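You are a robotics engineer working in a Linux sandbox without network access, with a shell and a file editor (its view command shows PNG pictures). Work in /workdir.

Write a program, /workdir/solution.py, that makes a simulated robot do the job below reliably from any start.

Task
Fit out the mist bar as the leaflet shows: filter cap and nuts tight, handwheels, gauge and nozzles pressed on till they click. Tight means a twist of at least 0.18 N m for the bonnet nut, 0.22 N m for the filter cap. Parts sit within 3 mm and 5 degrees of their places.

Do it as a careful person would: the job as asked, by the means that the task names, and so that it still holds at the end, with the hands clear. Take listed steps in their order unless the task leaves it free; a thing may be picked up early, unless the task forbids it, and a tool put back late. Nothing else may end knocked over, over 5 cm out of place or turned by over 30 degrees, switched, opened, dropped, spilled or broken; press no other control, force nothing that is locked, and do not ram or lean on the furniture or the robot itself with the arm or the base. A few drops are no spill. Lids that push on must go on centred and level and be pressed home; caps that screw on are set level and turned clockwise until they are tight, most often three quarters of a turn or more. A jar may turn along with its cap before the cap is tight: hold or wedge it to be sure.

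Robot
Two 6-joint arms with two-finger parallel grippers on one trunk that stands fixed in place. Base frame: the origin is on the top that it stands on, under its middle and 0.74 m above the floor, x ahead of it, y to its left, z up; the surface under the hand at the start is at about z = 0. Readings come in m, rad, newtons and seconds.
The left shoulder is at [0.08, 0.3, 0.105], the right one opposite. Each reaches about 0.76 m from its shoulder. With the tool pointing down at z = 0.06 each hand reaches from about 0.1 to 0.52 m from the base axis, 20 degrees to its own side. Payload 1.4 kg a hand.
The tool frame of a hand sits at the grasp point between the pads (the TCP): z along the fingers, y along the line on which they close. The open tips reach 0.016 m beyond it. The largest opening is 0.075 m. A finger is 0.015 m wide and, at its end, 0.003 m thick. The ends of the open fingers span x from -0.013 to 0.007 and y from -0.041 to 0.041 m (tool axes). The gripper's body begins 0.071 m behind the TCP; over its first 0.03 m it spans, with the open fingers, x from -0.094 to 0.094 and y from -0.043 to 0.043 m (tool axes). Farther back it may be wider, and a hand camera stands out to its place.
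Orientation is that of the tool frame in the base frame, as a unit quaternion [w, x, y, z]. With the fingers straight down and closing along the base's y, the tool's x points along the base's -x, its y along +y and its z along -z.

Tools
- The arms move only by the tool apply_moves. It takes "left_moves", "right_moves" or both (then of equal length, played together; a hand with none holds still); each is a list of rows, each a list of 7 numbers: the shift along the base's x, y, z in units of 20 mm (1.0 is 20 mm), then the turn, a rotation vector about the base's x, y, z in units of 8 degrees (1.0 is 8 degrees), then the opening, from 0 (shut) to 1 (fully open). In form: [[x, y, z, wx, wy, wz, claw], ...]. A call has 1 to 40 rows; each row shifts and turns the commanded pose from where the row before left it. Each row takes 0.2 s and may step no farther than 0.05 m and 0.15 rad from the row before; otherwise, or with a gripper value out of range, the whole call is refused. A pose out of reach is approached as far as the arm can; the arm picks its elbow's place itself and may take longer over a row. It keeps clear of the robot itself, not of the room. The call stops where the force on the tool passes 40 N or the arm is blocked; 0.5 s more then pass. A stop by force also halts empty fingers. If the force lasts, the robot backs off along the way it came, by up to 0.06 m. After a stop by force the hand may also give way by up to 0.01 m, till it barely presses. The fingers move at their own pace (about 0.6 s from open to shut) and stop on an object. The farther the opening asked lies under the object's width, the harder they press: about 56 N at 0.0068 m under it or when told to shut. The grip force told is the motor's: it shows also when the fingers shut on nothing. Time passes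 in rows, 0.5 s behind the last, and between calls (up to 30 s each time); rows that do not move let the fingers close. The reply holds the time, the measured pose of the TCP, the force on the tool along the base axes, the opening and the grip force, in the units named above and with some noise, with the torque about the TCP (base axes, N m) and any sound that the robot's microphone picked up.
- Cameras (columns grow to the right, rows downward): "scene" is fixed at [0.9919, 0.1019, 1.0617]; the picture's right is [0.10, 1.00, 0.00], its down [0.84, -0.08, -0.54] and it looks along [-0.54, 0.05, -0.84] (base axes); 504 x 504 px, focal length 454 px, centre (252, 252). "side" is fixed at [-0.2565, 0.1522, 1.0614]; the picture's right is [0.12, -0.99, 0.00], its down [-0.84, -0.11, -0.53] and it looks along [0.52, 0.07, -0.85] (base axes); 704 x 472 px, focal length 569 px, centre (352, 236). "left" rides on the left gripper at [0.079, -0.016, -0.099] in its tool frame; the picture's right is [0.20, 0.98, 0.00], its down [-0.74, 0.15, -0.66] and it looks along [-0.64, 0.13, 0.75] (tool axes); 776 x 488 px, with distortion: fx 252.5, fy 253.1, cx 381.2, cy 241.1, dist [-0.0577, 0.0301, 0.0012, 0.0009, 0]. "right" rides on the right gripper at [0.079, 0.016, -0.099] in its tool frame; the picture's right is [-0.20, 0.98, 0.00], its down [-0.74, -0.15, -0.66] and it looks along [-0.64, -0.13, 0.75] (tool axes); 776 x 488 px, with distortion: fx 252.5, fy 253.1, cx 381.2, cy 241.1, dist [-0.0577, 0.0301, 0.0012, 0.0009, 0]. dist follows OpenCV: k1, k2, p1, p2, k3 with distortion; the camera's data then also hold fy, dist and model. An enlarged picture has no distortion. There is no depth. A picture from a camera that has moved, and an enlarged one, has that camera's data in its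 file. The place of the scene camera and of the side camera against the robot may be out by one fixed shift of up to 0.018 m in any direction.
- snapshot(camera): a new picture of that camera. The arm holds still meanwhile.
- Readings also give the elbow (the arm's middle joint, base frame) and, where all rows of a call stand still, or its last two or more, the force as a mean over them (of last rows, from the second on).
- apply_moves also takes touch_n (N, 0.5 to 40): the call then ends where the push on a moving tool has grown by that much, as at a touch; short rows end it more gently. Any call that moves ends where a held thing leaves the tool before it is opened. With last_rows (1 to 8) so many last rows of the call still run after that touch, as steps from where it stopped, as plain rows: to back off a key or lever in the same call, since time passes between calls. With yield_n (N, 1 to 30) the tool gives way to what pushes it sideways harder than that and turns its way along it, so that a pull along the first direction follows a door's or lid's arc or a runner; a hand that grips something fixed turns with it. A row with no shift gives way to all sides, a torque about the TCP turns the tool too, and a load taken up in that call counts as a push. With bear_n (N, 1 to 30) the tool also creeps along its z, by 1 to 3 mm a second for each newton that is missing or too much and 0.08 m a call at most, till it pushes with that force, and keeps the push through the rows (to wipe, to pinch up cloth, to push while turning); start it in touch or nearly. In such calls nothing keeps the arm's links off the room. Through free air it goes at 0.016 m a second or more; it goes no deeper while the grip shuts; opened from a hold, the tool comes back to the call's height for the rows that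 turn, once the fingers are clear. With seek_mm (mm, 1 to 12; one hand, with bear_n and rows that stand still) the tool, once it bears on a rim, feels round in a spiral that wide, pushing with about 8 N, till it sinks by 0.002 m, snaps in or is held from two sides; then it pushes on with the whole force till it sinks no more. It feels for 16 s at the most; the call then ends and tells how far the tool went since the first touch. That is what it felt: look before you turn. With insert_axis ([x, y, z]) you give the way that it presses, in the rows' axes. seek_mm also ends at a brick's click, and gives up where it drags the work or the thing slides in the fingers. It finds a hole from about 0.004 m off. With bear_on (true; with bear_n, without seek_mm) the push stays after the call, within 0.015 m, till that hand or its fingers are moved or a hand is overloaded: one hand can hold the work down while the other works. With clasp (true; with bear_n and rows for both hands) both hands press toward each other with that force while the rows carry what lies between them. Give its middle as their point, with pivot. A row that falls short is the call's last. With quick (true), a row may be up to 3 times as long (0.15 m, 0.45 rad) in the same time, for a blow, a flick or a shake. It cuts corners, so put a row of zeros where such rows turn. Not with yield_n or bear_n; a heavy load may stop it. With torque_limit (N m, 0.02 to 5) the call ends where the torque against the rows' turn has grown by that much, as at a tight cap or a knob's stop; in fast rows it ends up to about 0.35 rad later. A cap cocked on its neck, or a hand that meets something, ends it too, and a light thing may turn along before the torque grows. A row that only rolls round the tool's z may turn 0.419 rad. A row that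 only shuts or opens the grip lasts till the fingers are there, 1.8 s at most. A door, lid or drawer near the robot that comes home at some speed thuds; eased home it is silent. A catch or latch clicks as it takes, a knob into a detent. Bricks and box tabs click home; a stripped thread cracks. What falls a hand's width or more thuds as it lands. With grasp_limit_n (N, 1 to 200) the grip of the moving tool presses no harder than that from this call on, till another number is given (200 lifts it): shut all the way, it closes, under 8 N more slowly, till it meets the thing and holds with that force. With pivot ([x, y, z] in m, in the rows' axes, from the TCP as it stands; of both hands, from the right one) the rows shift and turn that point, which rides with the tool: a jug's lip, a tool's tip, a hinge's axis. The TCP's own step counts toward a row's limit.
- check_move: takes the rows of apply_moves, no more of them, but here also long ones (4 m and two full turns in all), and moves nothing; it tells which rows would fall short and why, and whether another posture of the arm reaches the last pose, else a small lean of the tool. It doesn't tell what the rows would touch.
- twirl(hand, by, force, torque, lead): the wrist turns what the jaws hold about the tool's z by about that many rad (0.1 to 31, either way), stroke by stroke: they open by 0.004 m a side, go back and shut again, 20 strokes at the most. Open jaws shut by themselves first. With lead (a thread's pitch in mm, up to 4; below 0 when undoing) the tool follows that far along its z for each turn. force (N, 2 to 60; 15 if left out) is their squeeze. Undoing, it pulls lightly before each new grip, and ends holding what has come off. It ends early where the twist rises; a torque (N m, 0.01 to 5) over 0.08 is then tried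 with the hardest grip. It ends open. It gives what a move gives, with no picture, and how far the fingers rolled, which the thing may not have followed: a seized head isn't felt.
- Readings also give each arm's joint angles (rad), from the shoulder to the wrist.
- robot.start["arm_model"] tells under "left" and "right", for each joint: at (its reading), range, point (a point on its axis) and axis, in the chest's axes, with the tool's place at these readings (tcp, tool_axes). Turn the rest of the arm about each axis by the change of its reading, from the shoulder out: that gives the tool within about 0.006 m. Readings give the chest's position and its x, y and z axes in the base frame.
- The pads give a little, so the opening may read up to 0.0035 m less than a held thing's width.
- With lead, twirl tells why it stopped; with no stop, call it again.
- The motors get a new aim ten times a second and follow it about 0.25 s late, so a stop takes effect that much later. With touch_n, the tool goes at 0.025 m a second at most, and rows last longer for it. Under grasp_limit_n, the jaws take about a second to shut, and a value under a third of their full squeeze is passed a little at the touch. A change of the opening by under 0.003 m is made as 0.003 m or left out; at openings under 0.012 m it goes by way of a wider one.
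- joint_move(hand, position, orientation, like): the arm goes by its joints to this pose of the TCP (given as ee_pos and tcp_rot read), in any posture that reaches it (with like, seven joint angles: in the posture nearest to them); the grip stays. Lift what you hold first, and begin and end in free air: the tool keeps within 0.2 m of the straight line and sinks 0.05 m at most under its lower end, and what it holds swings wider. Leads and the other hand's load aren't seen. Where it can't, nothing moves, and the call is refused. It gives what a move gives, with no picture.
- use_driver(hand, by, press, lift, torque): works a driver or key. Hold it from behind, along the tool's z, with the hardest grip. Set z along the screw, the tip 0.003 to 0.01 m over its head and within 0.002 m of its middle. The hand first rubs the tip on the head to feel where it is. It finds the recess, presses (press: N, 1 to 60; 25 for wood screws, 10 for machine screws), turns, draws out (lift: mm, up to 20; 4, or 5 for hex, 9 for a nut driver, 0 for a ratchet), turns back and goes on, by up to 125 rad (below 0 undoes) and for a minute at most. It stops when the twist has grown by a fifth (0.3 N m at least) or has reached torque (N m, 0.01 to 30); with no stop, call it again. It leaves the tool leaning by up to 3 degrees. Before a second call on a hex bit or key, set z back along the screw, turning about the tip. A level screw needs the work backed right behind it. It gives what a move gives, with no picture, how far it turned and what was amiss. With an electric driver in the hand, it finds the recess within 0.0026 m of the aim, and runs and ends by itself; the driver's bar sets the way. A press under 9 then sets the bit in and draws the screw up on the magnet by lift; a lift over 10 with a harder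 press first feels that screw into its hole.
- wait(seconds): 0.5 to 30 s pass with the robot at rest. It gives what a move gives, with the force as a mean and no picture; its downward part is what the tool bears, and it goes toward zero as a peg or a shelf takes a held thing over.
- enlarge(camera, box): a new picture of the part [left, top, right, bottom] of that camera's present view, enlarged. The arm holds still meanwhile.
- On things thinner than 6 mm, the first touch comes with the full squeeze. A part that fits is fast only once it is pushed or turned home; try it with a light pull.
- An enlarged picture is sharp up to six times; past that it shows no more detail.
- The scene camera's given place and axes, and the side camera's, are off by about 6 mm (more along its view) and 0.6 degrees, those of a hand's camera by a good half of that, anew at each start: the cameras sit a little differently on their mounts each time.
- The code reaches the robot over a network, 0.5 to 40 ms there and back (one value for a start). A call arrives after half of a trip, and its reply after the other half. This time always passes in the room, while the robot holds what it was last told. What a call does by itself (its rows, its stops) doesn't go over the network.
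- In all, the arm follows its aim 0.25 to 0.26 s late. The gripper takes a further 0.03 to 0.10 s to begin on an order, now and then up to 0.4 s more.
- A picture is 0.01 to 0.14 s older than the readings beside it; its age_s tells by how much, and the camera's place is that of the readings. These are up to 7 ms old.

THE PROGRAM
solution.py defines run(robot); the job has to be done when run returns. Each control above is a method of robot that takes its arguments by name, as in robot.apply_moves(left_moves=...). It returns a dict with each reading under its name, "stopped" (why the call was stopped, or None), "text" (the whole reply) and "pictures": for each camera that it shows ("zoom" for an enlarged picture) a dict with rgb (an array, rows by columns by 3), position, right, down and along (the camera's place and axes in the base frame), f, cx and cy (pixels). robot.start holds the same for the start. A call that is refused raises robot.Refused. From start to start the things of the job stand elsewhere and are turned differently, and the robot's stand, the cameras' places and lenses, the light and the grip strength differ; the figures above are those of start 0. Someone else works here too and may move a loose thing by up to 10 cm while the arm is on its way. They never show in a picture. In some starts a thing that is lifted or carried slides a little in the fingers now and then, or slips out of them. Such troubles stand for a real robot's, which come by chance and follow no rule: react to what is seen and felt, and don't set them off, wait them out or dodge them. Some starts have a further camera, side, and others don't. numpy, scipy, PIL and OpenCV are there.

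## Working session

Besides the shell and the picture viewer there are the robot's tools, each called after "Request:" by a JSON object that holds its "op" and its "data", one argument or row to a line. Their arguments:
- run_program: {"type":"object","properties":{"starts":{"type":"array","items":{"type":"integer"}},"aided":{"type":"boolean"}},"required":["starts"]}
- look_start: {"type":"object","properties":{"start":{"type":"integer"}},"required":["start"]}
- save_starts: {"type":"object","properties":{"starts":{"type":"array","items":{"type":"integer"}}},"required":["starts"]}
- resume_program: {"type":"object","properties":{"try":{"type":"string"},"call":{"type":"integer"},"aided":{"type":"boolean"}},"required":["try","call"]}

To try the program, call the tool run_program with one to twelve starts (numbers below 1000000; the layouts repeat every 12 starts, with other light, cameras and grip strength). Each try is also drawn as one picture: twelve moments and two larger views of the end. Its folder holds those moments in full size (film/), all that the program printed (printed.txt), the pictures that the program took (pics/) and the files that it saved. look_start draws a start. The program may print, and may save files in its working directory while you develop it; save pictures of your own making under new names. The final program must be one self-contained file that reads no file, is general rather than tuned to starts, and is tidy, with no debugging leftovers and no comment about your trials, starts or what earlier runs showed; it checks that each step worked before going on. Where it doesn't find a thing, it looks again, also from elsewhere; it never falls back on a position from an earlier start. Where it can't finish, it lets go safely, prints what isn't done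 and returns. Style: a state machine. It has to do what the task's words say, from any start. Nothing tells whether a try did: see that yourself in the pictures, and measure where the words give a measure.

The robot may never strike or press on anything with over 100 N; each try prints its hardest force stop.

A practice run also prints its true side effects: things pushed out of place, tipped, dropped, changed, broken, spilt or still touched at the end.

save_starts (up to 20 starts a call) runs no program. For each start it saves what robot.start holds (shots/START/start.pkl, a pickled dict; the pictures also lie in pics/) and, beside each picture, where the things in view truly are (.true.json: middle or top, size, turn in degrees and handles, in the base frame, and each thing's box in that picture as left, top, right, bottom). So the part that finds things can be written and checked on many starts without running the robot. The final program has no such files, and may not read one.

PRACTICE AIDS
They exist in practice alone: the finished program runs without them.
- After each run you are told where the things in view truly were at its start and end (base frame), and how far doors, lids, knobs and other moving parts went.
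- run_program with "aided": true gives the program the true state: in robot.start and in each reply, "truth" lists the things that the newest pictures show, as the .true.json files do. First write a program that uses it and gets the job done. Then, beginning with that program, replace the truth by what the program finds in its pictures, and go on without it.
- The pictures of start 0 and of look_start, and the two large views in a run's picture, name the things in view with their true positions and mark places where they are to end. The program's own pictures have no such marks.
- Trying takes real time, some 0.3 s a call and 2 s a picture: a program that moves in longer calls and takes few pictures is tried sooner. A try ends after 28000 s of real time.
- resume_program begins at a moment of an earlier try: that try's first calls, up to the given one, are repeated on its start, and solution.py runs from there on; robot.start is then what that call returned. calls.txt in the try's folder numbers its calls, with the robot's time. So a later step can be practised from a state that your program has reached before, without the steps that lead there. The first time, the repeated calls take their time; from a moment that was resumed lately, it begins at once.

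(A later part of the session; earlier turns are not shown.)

```bash
cd /workdir; ls; ls src; wc -l src/*.py
```

```text
build.py
dev
mont.py
pics
runs
shots
solution.py
src
start0
v
a_geom.py
b_solids.py
c_models.py
d_view.py
e_kin.py
f_room.py
g_arm.py
h_find.py
i_plan.py
j_grasp.py
k_survey.py
l_job.py
    95 src/a_geom.py
   163 src/b_solids.py
   117 src/c_models.py
   272 src/d_view.py
    85 src/e_kin.py
    98 src/f_room.py
   331 src/g_arm.py
   484 src/h_find.py
   114 src/i_plan.py
   389 src/j_grasp.py
   118 src/k_survey.py
   667 src/l_job.py
  2933 total
```

```bash
cd /workdir; cat src/h_find.py
```

```text
# ---------------------------------------------------------------- what is where

CELLS = np.array(list(itertools.product(np.arange(-0.6, 0.72, 0.025), np.arange(-0.37, 0.31, 0.025), [0.01])))
NECK = STEPS[1][0]
ON_NECK = np.array([NECK.pose] + [
    NECK.pose @ frame(rot_z(spin * DEG)) @ frame(rot_y(tilt * DEG), np.array([aside, 0, height]) * MM)
    for spin, tilt, aside, height in itertools.product(range(0, 360, 20), range(0, 37, 9), (0, 3, 7), range(0, 29, 4))
    if height > 0.4 * tilt and aside < 0.3 * height])


class Thing:
    """A loose thing, where it was last seen, how far off that may be, and whether it may have fallen there."""

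    def __init__(self, kind, pose, sightings=0):
        self.kind, self.solids, self.pose = kind, kind.solids, pose
        self.blur, self.sightings, self.absences, self.fallen = 0.01, sightings, 0, False
        self.level = self.middle[2]

    @property
    def middle(self):
        return carry(self.pose, self.kind.middle)

    @property
    def lying(self):
        return abs(self.pose[2, 2]) < 0.7

    @property
    def askew(self):
        return angle_between(self.righted()[:3, 2], self.pose[:3, 2]) > 2.5 * DEG

    def righted(self):
        """Its pose, tilted about its middle to the nearest of the ways in which it rests on a level top."""
        axis = self.pose[:3, 2]
        rest = min(self.kind.rests, key=lambda rest: abs(rest[2, 2] - axis[2]))
        turn = turn_onto(axis, np.r_[axis[:2] / (norm(axis[:2]) + 1e-9) * rest[0, 2], rest[2, 2]])
        return frame(turn, self.middle) @ shifted(self.pose, -self.middle)


class Scene:
    """The arms, the bar with what has been fitted to it, and the loose things."""

    def __init__(self, robot):
        self.calibration = Calibration()
        self.arms = [Arm(robot, side, self.calibration) for side in SIDES]
        self.loose, self.fitted, self.astray = [], [], set()
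        self.unseen = np.ones(len(CELLS))
        self.floor = 0.1

    @property
    def bar(self):
        return self.calibration.bar()

    def all_of(self, kind):
        return [thing for thing in self.loose if thing.kind is kind]

    def spare(self, kind):
        """How many more of a kind are known than there should be."""
        return sum(thing.kind is kind for thing in self.loose + self.fitted) - kind.count

    def other(self, arm):
        return self.arms[arm is self.arms[0]]

    def look(self, arm, points=None, margin=0.01, closest=6, slip=None):
        """A picture from a hand. `slip` is how far the arm's readings are known to be off in this posture."""
        view = arm.look(points, margin, closest)
        view.other_joints = self.other(arm).joints
        if slip is not None:
            view.pose, view.slip = inverse(slip) @ view.pose, slip
        return view

    def robot_in(self, view):
        """The robot's own bodies as they stood when a picture was taken."""
        arm, other = view.arm, self.other(view.arm)
        tool = view.pose @ inverse(arm.camera_in_tool())
        bodies = [Body(fingers(view.gap) + PALM, tool), Body(STAND, np.eye(4))]
        for side, joints in ((arm.side, arm.true(view.reading)), (other.side, view.other_joints)):
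            links = link_poses(side, joints)
            bodies += [Body(ARM_FOOT, frame(None, shoulder(side) * [1, 1, 0]))] + [Body(solids, links[i]) for i, solids in LIMBS]
        bodies.append(Body(fingers(OPEN) + PALM + WRIST, links[-1]))
        return bodies + ([Body(arm.held.solids, tool @ arm.held.in_tool)] if arm.held else [])

    def fixed(self, bar):
        return [Body(BAR + HOSE + WALL, bar)] + [Body(thing.solids, bar @ thing.pose) for thing in self.fitted]

    def see_fingers(self, view):
        """Learns the camera's mount from the fingers in a picture."""
        def seen(state):
            return view.pose @ inverse(view.arm.camera_in_tool(state))

        def guess(pose, reach):
            line, doubt = unit(pose[:3, 3] - view.pose[:3, 3]), doubt_about(view.pose, pose, 4 * MM, 6 * MM)
            fits = [Fit(view, Body(solids, shifted(pose, line * by * reach)), palm, doubt, reach) for by in (0, -0.35, 0.35, -0.7, 0.7)]
            return max(fits, key=lambda fit: fit.match).pose

        solids, palm = fingers(view.gap), [Body(PALM, seen(None))]
        return self.calibration.learn(view, solids, seen, palm, doubt_of(0.3 * MM, 0.25 * DEG), guess, 0.56)

    def spot_bar(self, views):
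        """Finds the bar by its row of coloured sockets."""
        best, found = 0.0, None
        for view in views:
            backdrop = Backdrop(view, self.robot_in(view))
            blue, orange = ([view.on_level(pixel, 0.045)[0] for pixel, _, _ in backdrop.spots(HUES.index(hue), 2.5 * MM)]
                            for hue in ("blue", "orange"))
            for a, b, end in itertools.product(blue, orange, (0, 3)):
                if abs(norm(a - b) - 0.07) < 0.018:
                    along = (b - a) * (1 if end == 0 else -1)
                    pose = frame(rot_z(math.atan2(along[1], along[0])), a * [1, 1, 0]) @ inverse(at_mm(*NOZZLES_AT[end][0]))
                    pose = backdrop.slide(BAR_SKIN, pose, 0.015, 5 * DEG, (0.07, 0.03, 0))
                    (gain,), (agree,), (seen,) = backdrop.rate(BAR_SKIN, pose[None])
                    if agree > 0.3 and seen > 0.5 and gain * agree > best:
                        best, found = gain * agree, pose
        if found is not None:
            self.calibration.state[:3] = *found[:2, 3], math.atan2(found[1, 0], found[0, 0])
        return found is not None

    def spot_leaflet(self, views):
        """Looks for the leaflet behind the bar, where all views show a white sheet."""
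        backdrops, eyes = [Backdrop(view, self.robot_in(view) + self.fixed(self.bar)) for view in views], [[view.pose[:3, 3]] for view in views]
        place, steps = np.array([0.05, 0.19, 0]), np.array(list(itertools.product(range(-3, 4), range(-2, 3), range(-2, 3))))
        for size in (1, 0.5, 0.2, 0.08):
            places = place + size * steps * [0.05, 0.025, 5 * DEG]
            poses = self.bar @ frames(turns(2, places[:, 2]), places * [1, 1, 0])
            _, agree, seen = np.swapaxes([backdrop.rate(LEAFLET.skin, poses) for backdrop in backdrops], 0, 1)
            far = np.linalg.norm(eyes - (poses @ np.r_[LEAFLET.middle, 1])[:, :3], axis=-1)
            best = np.argmax((agree * seen * (far.mean(1, keepdims=True) / far) ** 2).sum(0))
            place = places[best]
        if (agree * seen)[:, best].sum() > 0.65 * max(seen[:, best].sum(), 2):
            self.admit(Thing(LEAFLET, poses[best], 1))

    def see_bar(self, view):
        """Learns from the bar in a picture, and shifts the view so that it agrees with the bar's pose."""
        def seen(state):
            return view.pose @ inverse(view.arm.camera(view.reading, state)) @ self.calibration.bar(state)

        def guess(pose, reach):
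            return pose if reach < 6 * MM else Backdrop(view, others).slide(BAR_SKIN, pose, 3 * reach, 4 * DEG, (0.05, 0.03, 0))

        view.pose = view.arm.camera(view.reading)
        others = self.robot_in(view) + self.fixed(self.bar)[1:] + [Body(HOSE, self.bar)] + self.loose
        noise = doubt_about(view.pose, self.bar, 0.5 * MM, 0.17 * DEG) + doubt_of(0.3 * MM, 0.08 * DEG)
        fit = self.calibration.learn(view, BAR, seen, others, noise, guess)
        view.pose = view.arm.camera(view.reading) if fit is None else self.bar @ inverse(fit.pose) @ view.pose
        view.slip = view.arm.camera(view.reading) @ inverse(view.pose)
        slopes = self.calibration.slopes(seen)[3:]
        view.waver = 0.002 + (fit is None) * 0.002 + math.sqrt(np.trace(slopes @ self.calibration.doubt @ slopes.T))
        return fit

    def gap_to_props(self, kind, pose):
        """How far a part is from the bar and the other things on which it may lean."""
        props = [Body(BAR + HOSE, self.bar)] + [thing for thing in self.loose if thing.kind in FIXTURES]
        return clearance(placed(pose, part_balls(kind)), [obstacle for prop in props for obstacle in obstacles_of(prop)])

    def measure(self, view, thing, others, sag=0.0):
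        """Fits a resting thing to a view: as lying level or, where it may lean on something and that fits better, as tilted.
        Unless the camera's height is in doubt by some sag, it is slid along the line of sight to what it rests on."""
        kind, sight = thing.kind, thing.middle - view.pose[:3, 3]
        down, reach = (not sag) * sight / max(-sight[2], 0.5 * norm(sight)), 2 * MM + 3 * norm(sight) / view.f
        if kind in FIXTURES:
            doubt = doubt_of([0.01, 0.01, MM], np.array([0.3, 0.3, 6]) * DEG)
        else:
            doubt = doubt_of([5 * MM, 5 * MM, sag or MM], np.array([0.4, 0.4, 10 if thing.lying else 0.4]) * DEG)
        level = shifted(thing.righted(), (-UP if sag else down) * (thing.middle[2] - thing.level))
        fit = Fit(view, Body(thing.solids, level), others, doubt, reach, thing.righted())
        fit.pose = shifted(fit.pose, down * (carry(fit.pose, kind.middle)[2] - thing.level))
        if kind in PARTS and (thing.askew or thing.lying and self.gap_to_props(kind, thing.pose) < 3 * MM + sag):
            leaning = Fit(view, thing, others, doubt_of(np.array([5, 5, 4]) * MM, np.array([8, 8, 10]) * DEG), reach)
            if leaning.match > fit.match + 0.07:
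                fit, lowest = leaning, carry(leaning.pose, kind.skin.points)[:, 2].min()
                fit.pose = shifted(fit.pose, down * lowest * (lowest < 9 * MM))
        sound = fit.match > 0.4 and fit.points > 6
        if sound:
            thing.pose, thing.blur = fit.pose, blur_at(view, thing)
        return fit.match * sound

    def find_again(self, view, thing):
        """Measures a thing from near, about where it is expected, level or else propped up, and tells whether it is there.
        What it seems to lie too high or too low is put down to the arm, and the view is shifted by that."""
        kind, before = thing.kind, thing.pose
        others = self.robot_in(view) + self.fixed(self.bar) + self.beside(thing)
        backdrop, best, middle = Backdrop(view, others), (0.8, before, thing.blur), frame(None, thing.middle)
        turn = 6 * DEG * thing.lying

        def guesses():
            yield before, 1.45
            yield backdrop.slide(kind.skin, before, 0.012, turn, kind.middle), 1.35
            for tilt in (0.3 * DEG, 12 * DEG):
                for pose in backdrop.likely(kind.skin, before, doubt_about(middle, before, [0.01, 0.01, 0.005], [tilt, tilt, turn + tilt])):
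                    yield pose, 1.25
            yield backdrop.slide(kind.skin, before, 0.035, 2 * turn, kind.middle), 0

        for thing.pose, enough in guesses():
            match = self.measure(view, thing, others, 4 * MM) and self.measure(view, thing, others, 4 * MM)
            _, (agree,), (seen,) = backdrop.rate(kind.skin, thing.pose[None])
            note('again', kind.name, enough, match, agree, (thing.pose - before)[:3, 3] * 1e3)  #D
            credible = seen > 0.3 and (match or abs(thing.middle[2] - middle[2, 3]) < MM and not (kind is GAUGE and before[2, 2] > 0.7))
            score = (max(match, 0.15) + agree - 0.2 * thing.askew * (not thing.lying)) * bool(credible)
            best = max(best, (score, thing.pose, thing.blur), key=lambda found: found[0])
            if best[0] > enough:
                break
        found, thing.pose, thing.blur = best[0] > 0.8, *best[1:]
        lowest = carry(thing.pose, kind.skin.points)[:, 2].min()
        rise = np.clip(-lowest * (lowest < 9 * MM) if thing.askew else thing.level - thing.middle[2], -0.012, 0.012) * UP
        thing.pose, view.pose, view.slip = shifted(thing.pose, rise), shifted(view.pose, rise), view.slip @ frame(None, -rise)
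        thing.sightings += found
        return found

    def miss(self, place, reach=0.13):
        """Notes that something may lie unseen near a place."""
        self.unseen[np.linalg.norm(carry(self.bar, CELLS)[:, :2] - place[:2], axis=1) < reach] = 4

    def see_seat(self, view, seat):
        """Shifts a view so that it agrees with the post of a seat and with what stands on it. Tells whether that worked."""
        def here(pose):
            return norm(pose[:2, 3] - seat.pose[:2, 3]) < 5 * MM and pose[2, 2] > 0.9

        solids = [solid for solid in BAR if isinstance(solid, Lathe) and here(solid.pose)]
        others = [Body([solid for solid in BAR + HOSE + WALL if solid not in solids], self.bar)] + self.robot_in(view) + self.loose
        others += [Body(thing.solids, self.bar @ thing.pose) for thing in self.fitted if not here(thing.pose)]
        solids += [thing.solids[0].moved(thing.pose) for thing in self.fitted if here(thing.pose)]
        mouth = self.bar @ shifted(seat.pose, (seat.entry - seat.home) * UP)
        fit = Fit(view, Body(solids, self.bar), others, doubt_about(mouth, self.bar, 1.2 * MM, 0.3 * DEG), 4 * MM)
        note('seat', round(fit.match, 2), round(fit.points), (carry(inverse(mouth) @ fit.pose @ inverse(self.bar), mouth[:3, 3])) * 1e3)  #D
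        shot(view, 'seat', [Body(solids, fit.pose)], others)  #D
        if fit.match > 0.35 and fit.points > 15:
            view.pose = self.bar @ inverse(fit.pose) @ view.pose
            view.slip = view.arm.camera(view.reading) @ inverse(view.pose)
        return fit.match > 0.35 and fit.points > 15

    def see_held(self, view, slant):
        """Fits the held part, which may be out of line with the pads by about a slant, to a view. Tells whether that worked,
        or else whether its hues plainly show it to be where it was."""
        arm, held = view.arm, view.arm.held
        tool = view.pose @ inverse(arm.camera_in_tool())
        others = self.robot_in(view)[:-1] + self.fixed(self.bar) + self.loose
        pose, pinch = tool @ held.in_tool, tool @ frame(None, (0, 0, 0.009))
        fits = [Fit(view, Body(held.solids, pose), others, doubt_about(pinch, pose, np.array([1.5, 0.5, 1.5]) * MM, np.array([1, 4, 1]) * DEG), 3 * MM)]
        plain = False
        if fits[0].match < 0.6:
            backdrop, doubt = Backdrop(view, others), doubt_about(pinch, pose, np.array([6, 0.7, 6]) * MM, [slant, 14 * DEG, slant])
            fits += [Fit(view, Body(held.solids, pose), others, doubt, 4 * MM, guess) for guess in backdrop.likely(held.kind.skin, pose, doubt)]
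            agrees = backdrop.rate(held.kind.skin, np.array([fit.pose for fit in fits] + [pose]))[1]
            for fit, agree in zip(fits, agrees):
                fit.match *= agrees.max() < 0.75 or agree > agrees.max() - 0.15
            plain = agrees[-1] > 0.9
        fit = max(fits, key=lambda fit: (fit.match + 0.1 * (fit is fits[0])) * fit.points ** 0.3)
        note('held', fits.index(fit) + 1, round(fit.match, 2), round(fit.points), step_between(held.in_tool, inverse(tool) @ fit.pose) * 1e3, plain)  #D
        shot(view, 'held', [Body(held.solids, fit.pose)], others)  #D
        sound = fit.match > 0.45 and fit.points > 15
        if sound:
            apart = step_between(fits[0].pose, fit.pose)
            held.in_tool = inverse(tool) @ (fit if apart @ fit.knowledge @ apart > 15 ** 2 else fits[0]).pose
        return sound or plain

    def see_fitted(self, view, thing):
        """Measures a part that has been let go on its seat. Tells whether it is there."""
        others = self.robot_in(view) + self.fixed(self.bar)
        fits = []
        for pose, tilt in ((shifted(thing.pose, higher * MM * UP), 1 + higher / 2) for higher in (0, 6, 14)):
            fits.append(Fit(view, Body(thing.solids, pose), others, doubt_of(np.array([0.8, 0.8, 4]) * MM, tilt * DEG), 4 * MM))
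            note('fitted', tilt, fits[-1].match, fits[-1].points, step_between(thing.pose, fits[-1].pose) * 1e3)  #D
            if fits[-1].match > 0.7:
                break
        fit = max(fits, key=lambda fit: fit.match * fit.points ** 0.3)
        shot(view, 'fitted', [Body(thing.solids, fit.pose)], others)  #D
        if fit.match > 0.45 and fit.points > 12:
            thing.pose = fit.pose
        return thing.pose is fit.pose

    def see_on_neck(self, view, ring):
        """Measures the ring on the neck, be it down, cocked or perched on the screen. Tells whether it is there."""
        others = self.robot_in(view) + self.fixed(self.bar)
        backdrop, poses, found = Backdrop(view, others), self.bar @ ON_NECK, []
        doubt = doubt_of(np.array([1.5, 1.5, 2]) * MM, np.array([5, 5, 0.1]) * DEG)
        for pose in poses[np.argsort(-backdrop.rate(RING.skin, poses)[0])[:4]]:
            fit = Fit(view, Body(RING.solids, backdrop.likely(RING.skin, pose, doubt)[0]), others, doubt, 2 * MM)
            (gain,), (agree,), (seen,) = backdrop.rate(RING.skin, fit.pose[None])
            note('neck', round(fit.match, 2), round(fit.points), 'gain', gain / backdrop.area(RING.skin, fit.pose), agree, seen, (fit.pose - poses[0])[:3, 3] * 1e3, fit.pose[:2, 2] / DEG)  #D
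            if fit.match > 0.3 and fit.points > 12 and agree > 0.3:
                found.append((gain * (1 + fit.match), fit.pose))
        if found:
            ring.pose = max(found, key=lambda pair: pair[0])[1]
            shot(view, 'fitted', [Body(RING.solids, ring.pose)], others)  #D
        return bool(found)

    def notice(self, view, groups=(FIXTURES, PARTS), sure=None):
        """Follows up the known loose things in a picture, but for one that is sure, and looks for new ones."""
        fixed = self.robot_in(view) + self.fixed(self.bar)
        backdrop = Backdrop(view, fixed)
        for kinds in groups:
            known = [thing for thing in self.loose if thing.kind in kinds]
            for thing in sorted(known, key=lambda thing: norm(thing.middle - view.pose[:3, 3])):
                if thing is sure or self.follow_up(backdrop, thing, fixed):
                    backdrop.add(thing, thing.kind)
                else:
                    self.loose.remove(thing)
                    self.miss(thing.middle, 0.13 * (thing.sightings > 1))
            for hue in dict.fromkeys(kind.hue for kind in kinds):
                self.discover(backdrop, hue, [kind for kind in kinds if hue in self.marks(kind)], fixed)
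        for twins in itertools.combinations(list(self.loose), 2):
            if twins[0].kind is twins[1].kind and norm(twins[0].middle - twins[1].middle) < 8 * MM and set(twins) <= set(self.loose):
                self.loose.remove(twins[twins[1] is not sure])
        for rack, ring in itertools.product(self.all_of(SMALL_RACK), self.all_of(RING)):
            if carry(inverse(rack.pose), ring.middle)[0] < 0 and ring.pose[2, 3] > 0.9 * PEG_STEP:
                rack.pose = rack.pose @ frame(rot_z(math.pi))
        if PARTS in groups:
            self.cover(backdrop)

    def cover(self, backdrop):
        """Notes which places of the table a picture has shown."""
        view, cells = backdrop.view, carry(self.bar, CELLS)
        sight = sight_of(view, cells, view.zoom)
        pixels = np.where(sight[:, None] > 0, view.project(cells)[0], 0).astype(int) // backdrop.GRAIN
        bare = backdrop.paint[pixels[:, 1], pixels[:, 0]] == PAINT["table"]
        near = np.linalg.norm(cells - view.pose[:3, 3], axis=1) < backdrop.far[pixels[:, 1], pixels[:, 0]] + 0.03
        self.unseen *= 1 - sight * np.where(bare, 0.9, np.where(near, 0.7, 0.15))
        view.open_cells = (sight > 0) & bare

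    def beside(self, thing):
        return [other for other in self.loose if other is not thing and norm(other.middle - thing.middle) < other.kind.reach + thing.kind.reach + 0.08]

    def follow_up(self, backdrop, thing, fixed):
        """Tells whether a thing may still be where it was, and takes its pose from this picture if that is the better one."""
        view, kind = backdrop.view, thing.kind
        blur = blur_at(view, thing)
        _, (agree,), (seen,) = backdrop.rate(kind.skin, thing.pose[None])
        if seen < 0.45 or blur > 0.008:
            return True
        pose = thing.pose
        if agree < 0.8:
            pose = backdrop.slide(kind.skin, pose, 1.5 * (thing.blur + blur), 5 * DEG * (thing.lying or kind in FIXTURES), kind.middle)
            agree = backdrop.rate(kind.skin, pose[None])[1][0]
        if agree < (0.6 if kind in FIXTURES else 0.25):
            proven = thing.sightings > 1
            return seen < 0.7 or blur > max((2.5 - proven) * thing.blur, 0.004) or proven and agree > (0.2 if kind in FIXTURES else -0.1)
        thing.sightings += 1
        if blur < 1.1 * thing.blur and seen > 0.6:
            before, thing.pose = thing.pose, pose
            if not self.measure(view, thing, fixed + self.beside(thing)):
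                thing.pose = before
        return True

    def marks(self, kind):
        """The hues by which a kind is spotted. A gauge that has fallen over may show only its brass stem."""
        return [kind.hue] + [CARTRIDGE.hue] * (kind is GAUGE and kind in self.astray)

    def discover(self, backdrop, hue, kinds, fixed):
        """Tries some kinds on each spot of a hue that nothing known explains."""
        view, tried = backdrop.view, []
        for _ in range(12):
            spots = [spot for spot in backdrop.spots(hue, 0.3 * min(kind.spot for kind in kinds))
                     if all(norm(spot[0] - pixel) > 4 for pixel in tried) and on_top(self.bar, spot[2])]
            if not spots:
                return
            pixel, size, place = max(spots, key=lambda spot: spot[1])
            tried.append(pixel)
            guesses = self.guesses(backdrop, [kind for kind in kinds if 0.3 < size / kind.spot < 7], hue, pixel, place)
            if any(thing.fallen for thing in guesses):
                guesses = self.ranked(backdrop, guesses, fixed)
            for thing in guesses[:2]:
                if self.measure(view, thing, fixed + self.beside(thing)) and self.admit(thing):
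                    backdrop.add(thing, thing.kind)
                    break

    def guesses(self, backdrop, kinds, hue, pixel, place):
        """The things that a spot may belong to, the likeliest first."""
        guesses = [self.guess(backdrop, kind, rest, level, hue, pixel) for kind in kinds for rest, level in self.ways_to_rest(kind, place)]
        return [thing for _, thing in sorted(filter(None, guesses), key=lambda guess: -guess[0])]

    def ranked(self, backdrop, guesses, others):
        """Measures some guesses at one thing, and returns those that fit, the best by edges and hues first."""
        matches = np.array([self.measure(backdrop.view, thing, others) and self.measure(backdrop.view, thing, others) for thing in guesses])
        gains = np.array([backdrop.rate(thing.kind.skin, thing.pose[None])[0][0] for thing in guesses])
        scores = matches + gains / max(gains.max(), 1e-6) - 0.1 * np.array([thing.askew for thing in guesses])
        for t, m, g, s in zip(guesses, matches, gains, scores): note('   ranked', t.kind.name, t.middle * 1e3, t.pose[:3, 2] * 100, m, g * 1e6, s) if m else 0  #D
        return [guesses[index] for index in np.argsort(-scores) if matches[index]]

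    def reconsider(self, view, thing):
        """Tells from near which way up a fallen thing lies."""
        kind, others = thing.kind, self.robot_in(view) + self.fixed(self.bar) + self.beside(thing)
        backdrop, guesses = Backdrop(view, others), [copy.copy(thing)]
        for hue in self.marks(kind):
            spots = [spot for spot in backdrop.spots(hue, 0.3 * kind.spot)
                     if norm(np.cross(unit(spot[2] - view.pose[:3, 3]), thing.middle - spot[2])) < kind.reach + 0.01]
            for pixel, _, place in sorted(spots, key=lambda spot: -spot[1])[:1]:
                guesses += self.guesses(backdrop, [kind], hue, pixel, place)
        for best in self.ranked(backdrop, guesses, others)[:1]:
            thing.pose, thing.level = best.pose, best.level

    def level_at(self, place):
        """The height of the table, the plate or the rack under a place."""
        tops = obstacles_of(Body(BAR[:1], self.bar)) + [obstacles_of(rack)[0] for rack in self.loose if rack.kind in RACKS]
        return max([2 * top.half[2] for top in tops if top.distance(np.array([[*place[:2], top.pose[2, 3]]]))[0] < 0], default=0.0)

    def ways_to_rest(self, kind, place):
        """The rests and levels in which a kind is looked for near a place: the unusual ones only if one has gone astray."""
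        ways = [(kind.rests[0], PEG_STEP * (kind is RING))]
        if kind in self.astray or kind in (BLUE, ORANGE):
            ways += [(rest, level) for rest in kind.rests for level in {0.0, self.level_at(place)}][kind is not RING:]
        if kind in self.astray and self.gap_to_props(kind, frame(None, place)) < kind.reach:
            ways += [(lean, 0.0) for lean in kind.leans]
        return ways

    def admit(self, thing):
        """Takes in a new thing unless it would be inside another; of two that clash, one that is missing or seen better stays."""
        def depth_in(body):
            points = carry(thing.pose, thing.kind.skin.points[::3])
            return -min(obstacle.distance(points).min() for obstacle in obstacles_of(body))

        if max(map(depth_in, self.fixed(self.bar))) > 4 * MM + thing.blur:
            return False
        leaflets = [Body(EASEL, leaflet.pose) for leaflet in self.all_of(LEAFLET)]
        if thing.kind in PARTS and any(under(easel, thing.middle) for easel in leaflets):
            return False
        clashes = [other for other in self.beside(thing) if (other.kind in PARTS) == (thing.kind in PARTS) and (
            depth_in(other) > 3 * MM or norm(other.middle - thing.middle) < 0.7 * min(other.kind.reach, thing.kind.reach))]
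        rivals = [other for other in clashes if not self.spare(other.kind) > 0 > self.spare(thing.kind)]
        if any(other.blur * (1.2 if other.kind is thing.kind else 0.6) < thing.blur for other in rivals):
            return any(other.kind is thing.kind for other in clashes)
        self.loose = [other for other in self.loose if other not in clashes] + [thing]
        if thing.kind is LEAFLET:
            self.loose = [other for other in self.loose if other is thing or not under(Body(EASEL, thing.pose), other.middle)]
        return True

    def guess(self, backdrop, kind, rest, level, hue, pixel):
        """The pose in which a kind, resting in one way, best explains a spot, if that is a likely one."""
        view, skin = backdrop.view, kind.skin
        round_ = isinstance(kind, PartKind) and abs(rest[2, 2]) > 0.99
        poses = frames(turns(2, np.arange(0, 360, 360 if round_ else 15) * DEG), [0, 0, level]) @ rest
        keys = np.flatnonzero(LIKENESS[skin.paint, hue] > 0)
        keys = keys[np.linspace(0, len(keys) - 1, 60 if round_ else 16).astype(int)]
        points = skin.points[keys] @ np.swapaxes(poses[:, :3, :3], 1, 2) + poses[:, None, :3, 3]
        shifts = view.on_level(np.tile(pixel, (points[..., 0].size, 1)), points[..., 2].ravel()) - points.reshape(-1, 3)
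        poses = frames(np.eye(3), shifts) @ poses.repeat(len(keys), 0)
        pose = poses[np.argmax(backdrop.rate(skin, poses)[0])]
        pose = backdrop.slide(skin, pose, 0.3 * kind.reach, 0 if round_ else 8 * DEG, kind.middle)
        if not any(rest is usual for usual in kind.rests):
            pose = backdrop.likely(skin, pose, doubt_about(frame(None, carry(pose, kind.middle)), pose, np.array([3, 3, 0.5]) * MM, 9 * DEG))[0]
        (gain,), (agree,), (seen,) = backdrop.rate(skin, pose[None])
        thing = Thing(kind, pose)
        thing.fallen = kind in self.astray
        if agree < 0.5 or seen < 0.55 or gain < 0.25 * backdrop.area(skin, pose) or blur_at(view, thing) > 0.008:
            return None
        if level not in (0, PEG_STEP) and abs(level - self.level_at(thing.middle)) > 2 * MM:
            return None
        if kind in PARTS and thing.askew and self.gap_to_props(kind, pose) > 6 * MM:
            return None
        return gain * agree * (1 if rest is kind.rests[0] else 0.85), thing


def from_edge(places):
    """How far places, given against the bar, lie inside the edges of the bench."""
    return np.minimum(places[..., :2] - BENCH[0], BENCH[1] - places[..., :2]).min(-1)


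def on_top(bar, place):
    by_foot = min(clearance(np.r_[place, 0][None], foot_guard(side)) for side in SIDES) < 0.012
    return from_edge(carry(inverse(bar), place)) > 0 and place[2] < 0.03 and not by_foot


def under(body, place):
    return obstacles_of(body)[0].distance(place[None])[0] < 0


def blur_at(view, thing):
    """How far off a thing's place may be when it is taken from this view."""
    toward = view.pose[:3, 3] - thing.middle
    return 0.4 * MM + norm(toward) * (0.5 * view.waver + 0.001 + 0.7 / view.f) / max(unit(toward)[2], 0.2) ** 0.7


def sight_of(view, cells, zoom=1.0):
    """How well (0 to 1) a view shows each of some places on the table."""
    pixels, depth = view.project(cells)
    toward = view.pose[:3, 3] - cells
    return (view.shows(pixels, 20) & (depth > 0.03)) * np.clip(toward[:, 2] / (toward ** 2).sum(1) * zoom ** 0.7 / 2.2, 0, 1) ** 2


def past_fingers(view, points):
    """Which points a whole picture from the hand shows above or beside the fingers."""
    pixels, depth = view.project(points)
    across, down = np.abs(pixels[:, 0] / view.width - 0.5), pixels[:, 1] / view.height
    return view.shows(pixels, 20) & (depth > 0.03) & ((down < 0.4) | (across > 0.3))
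```

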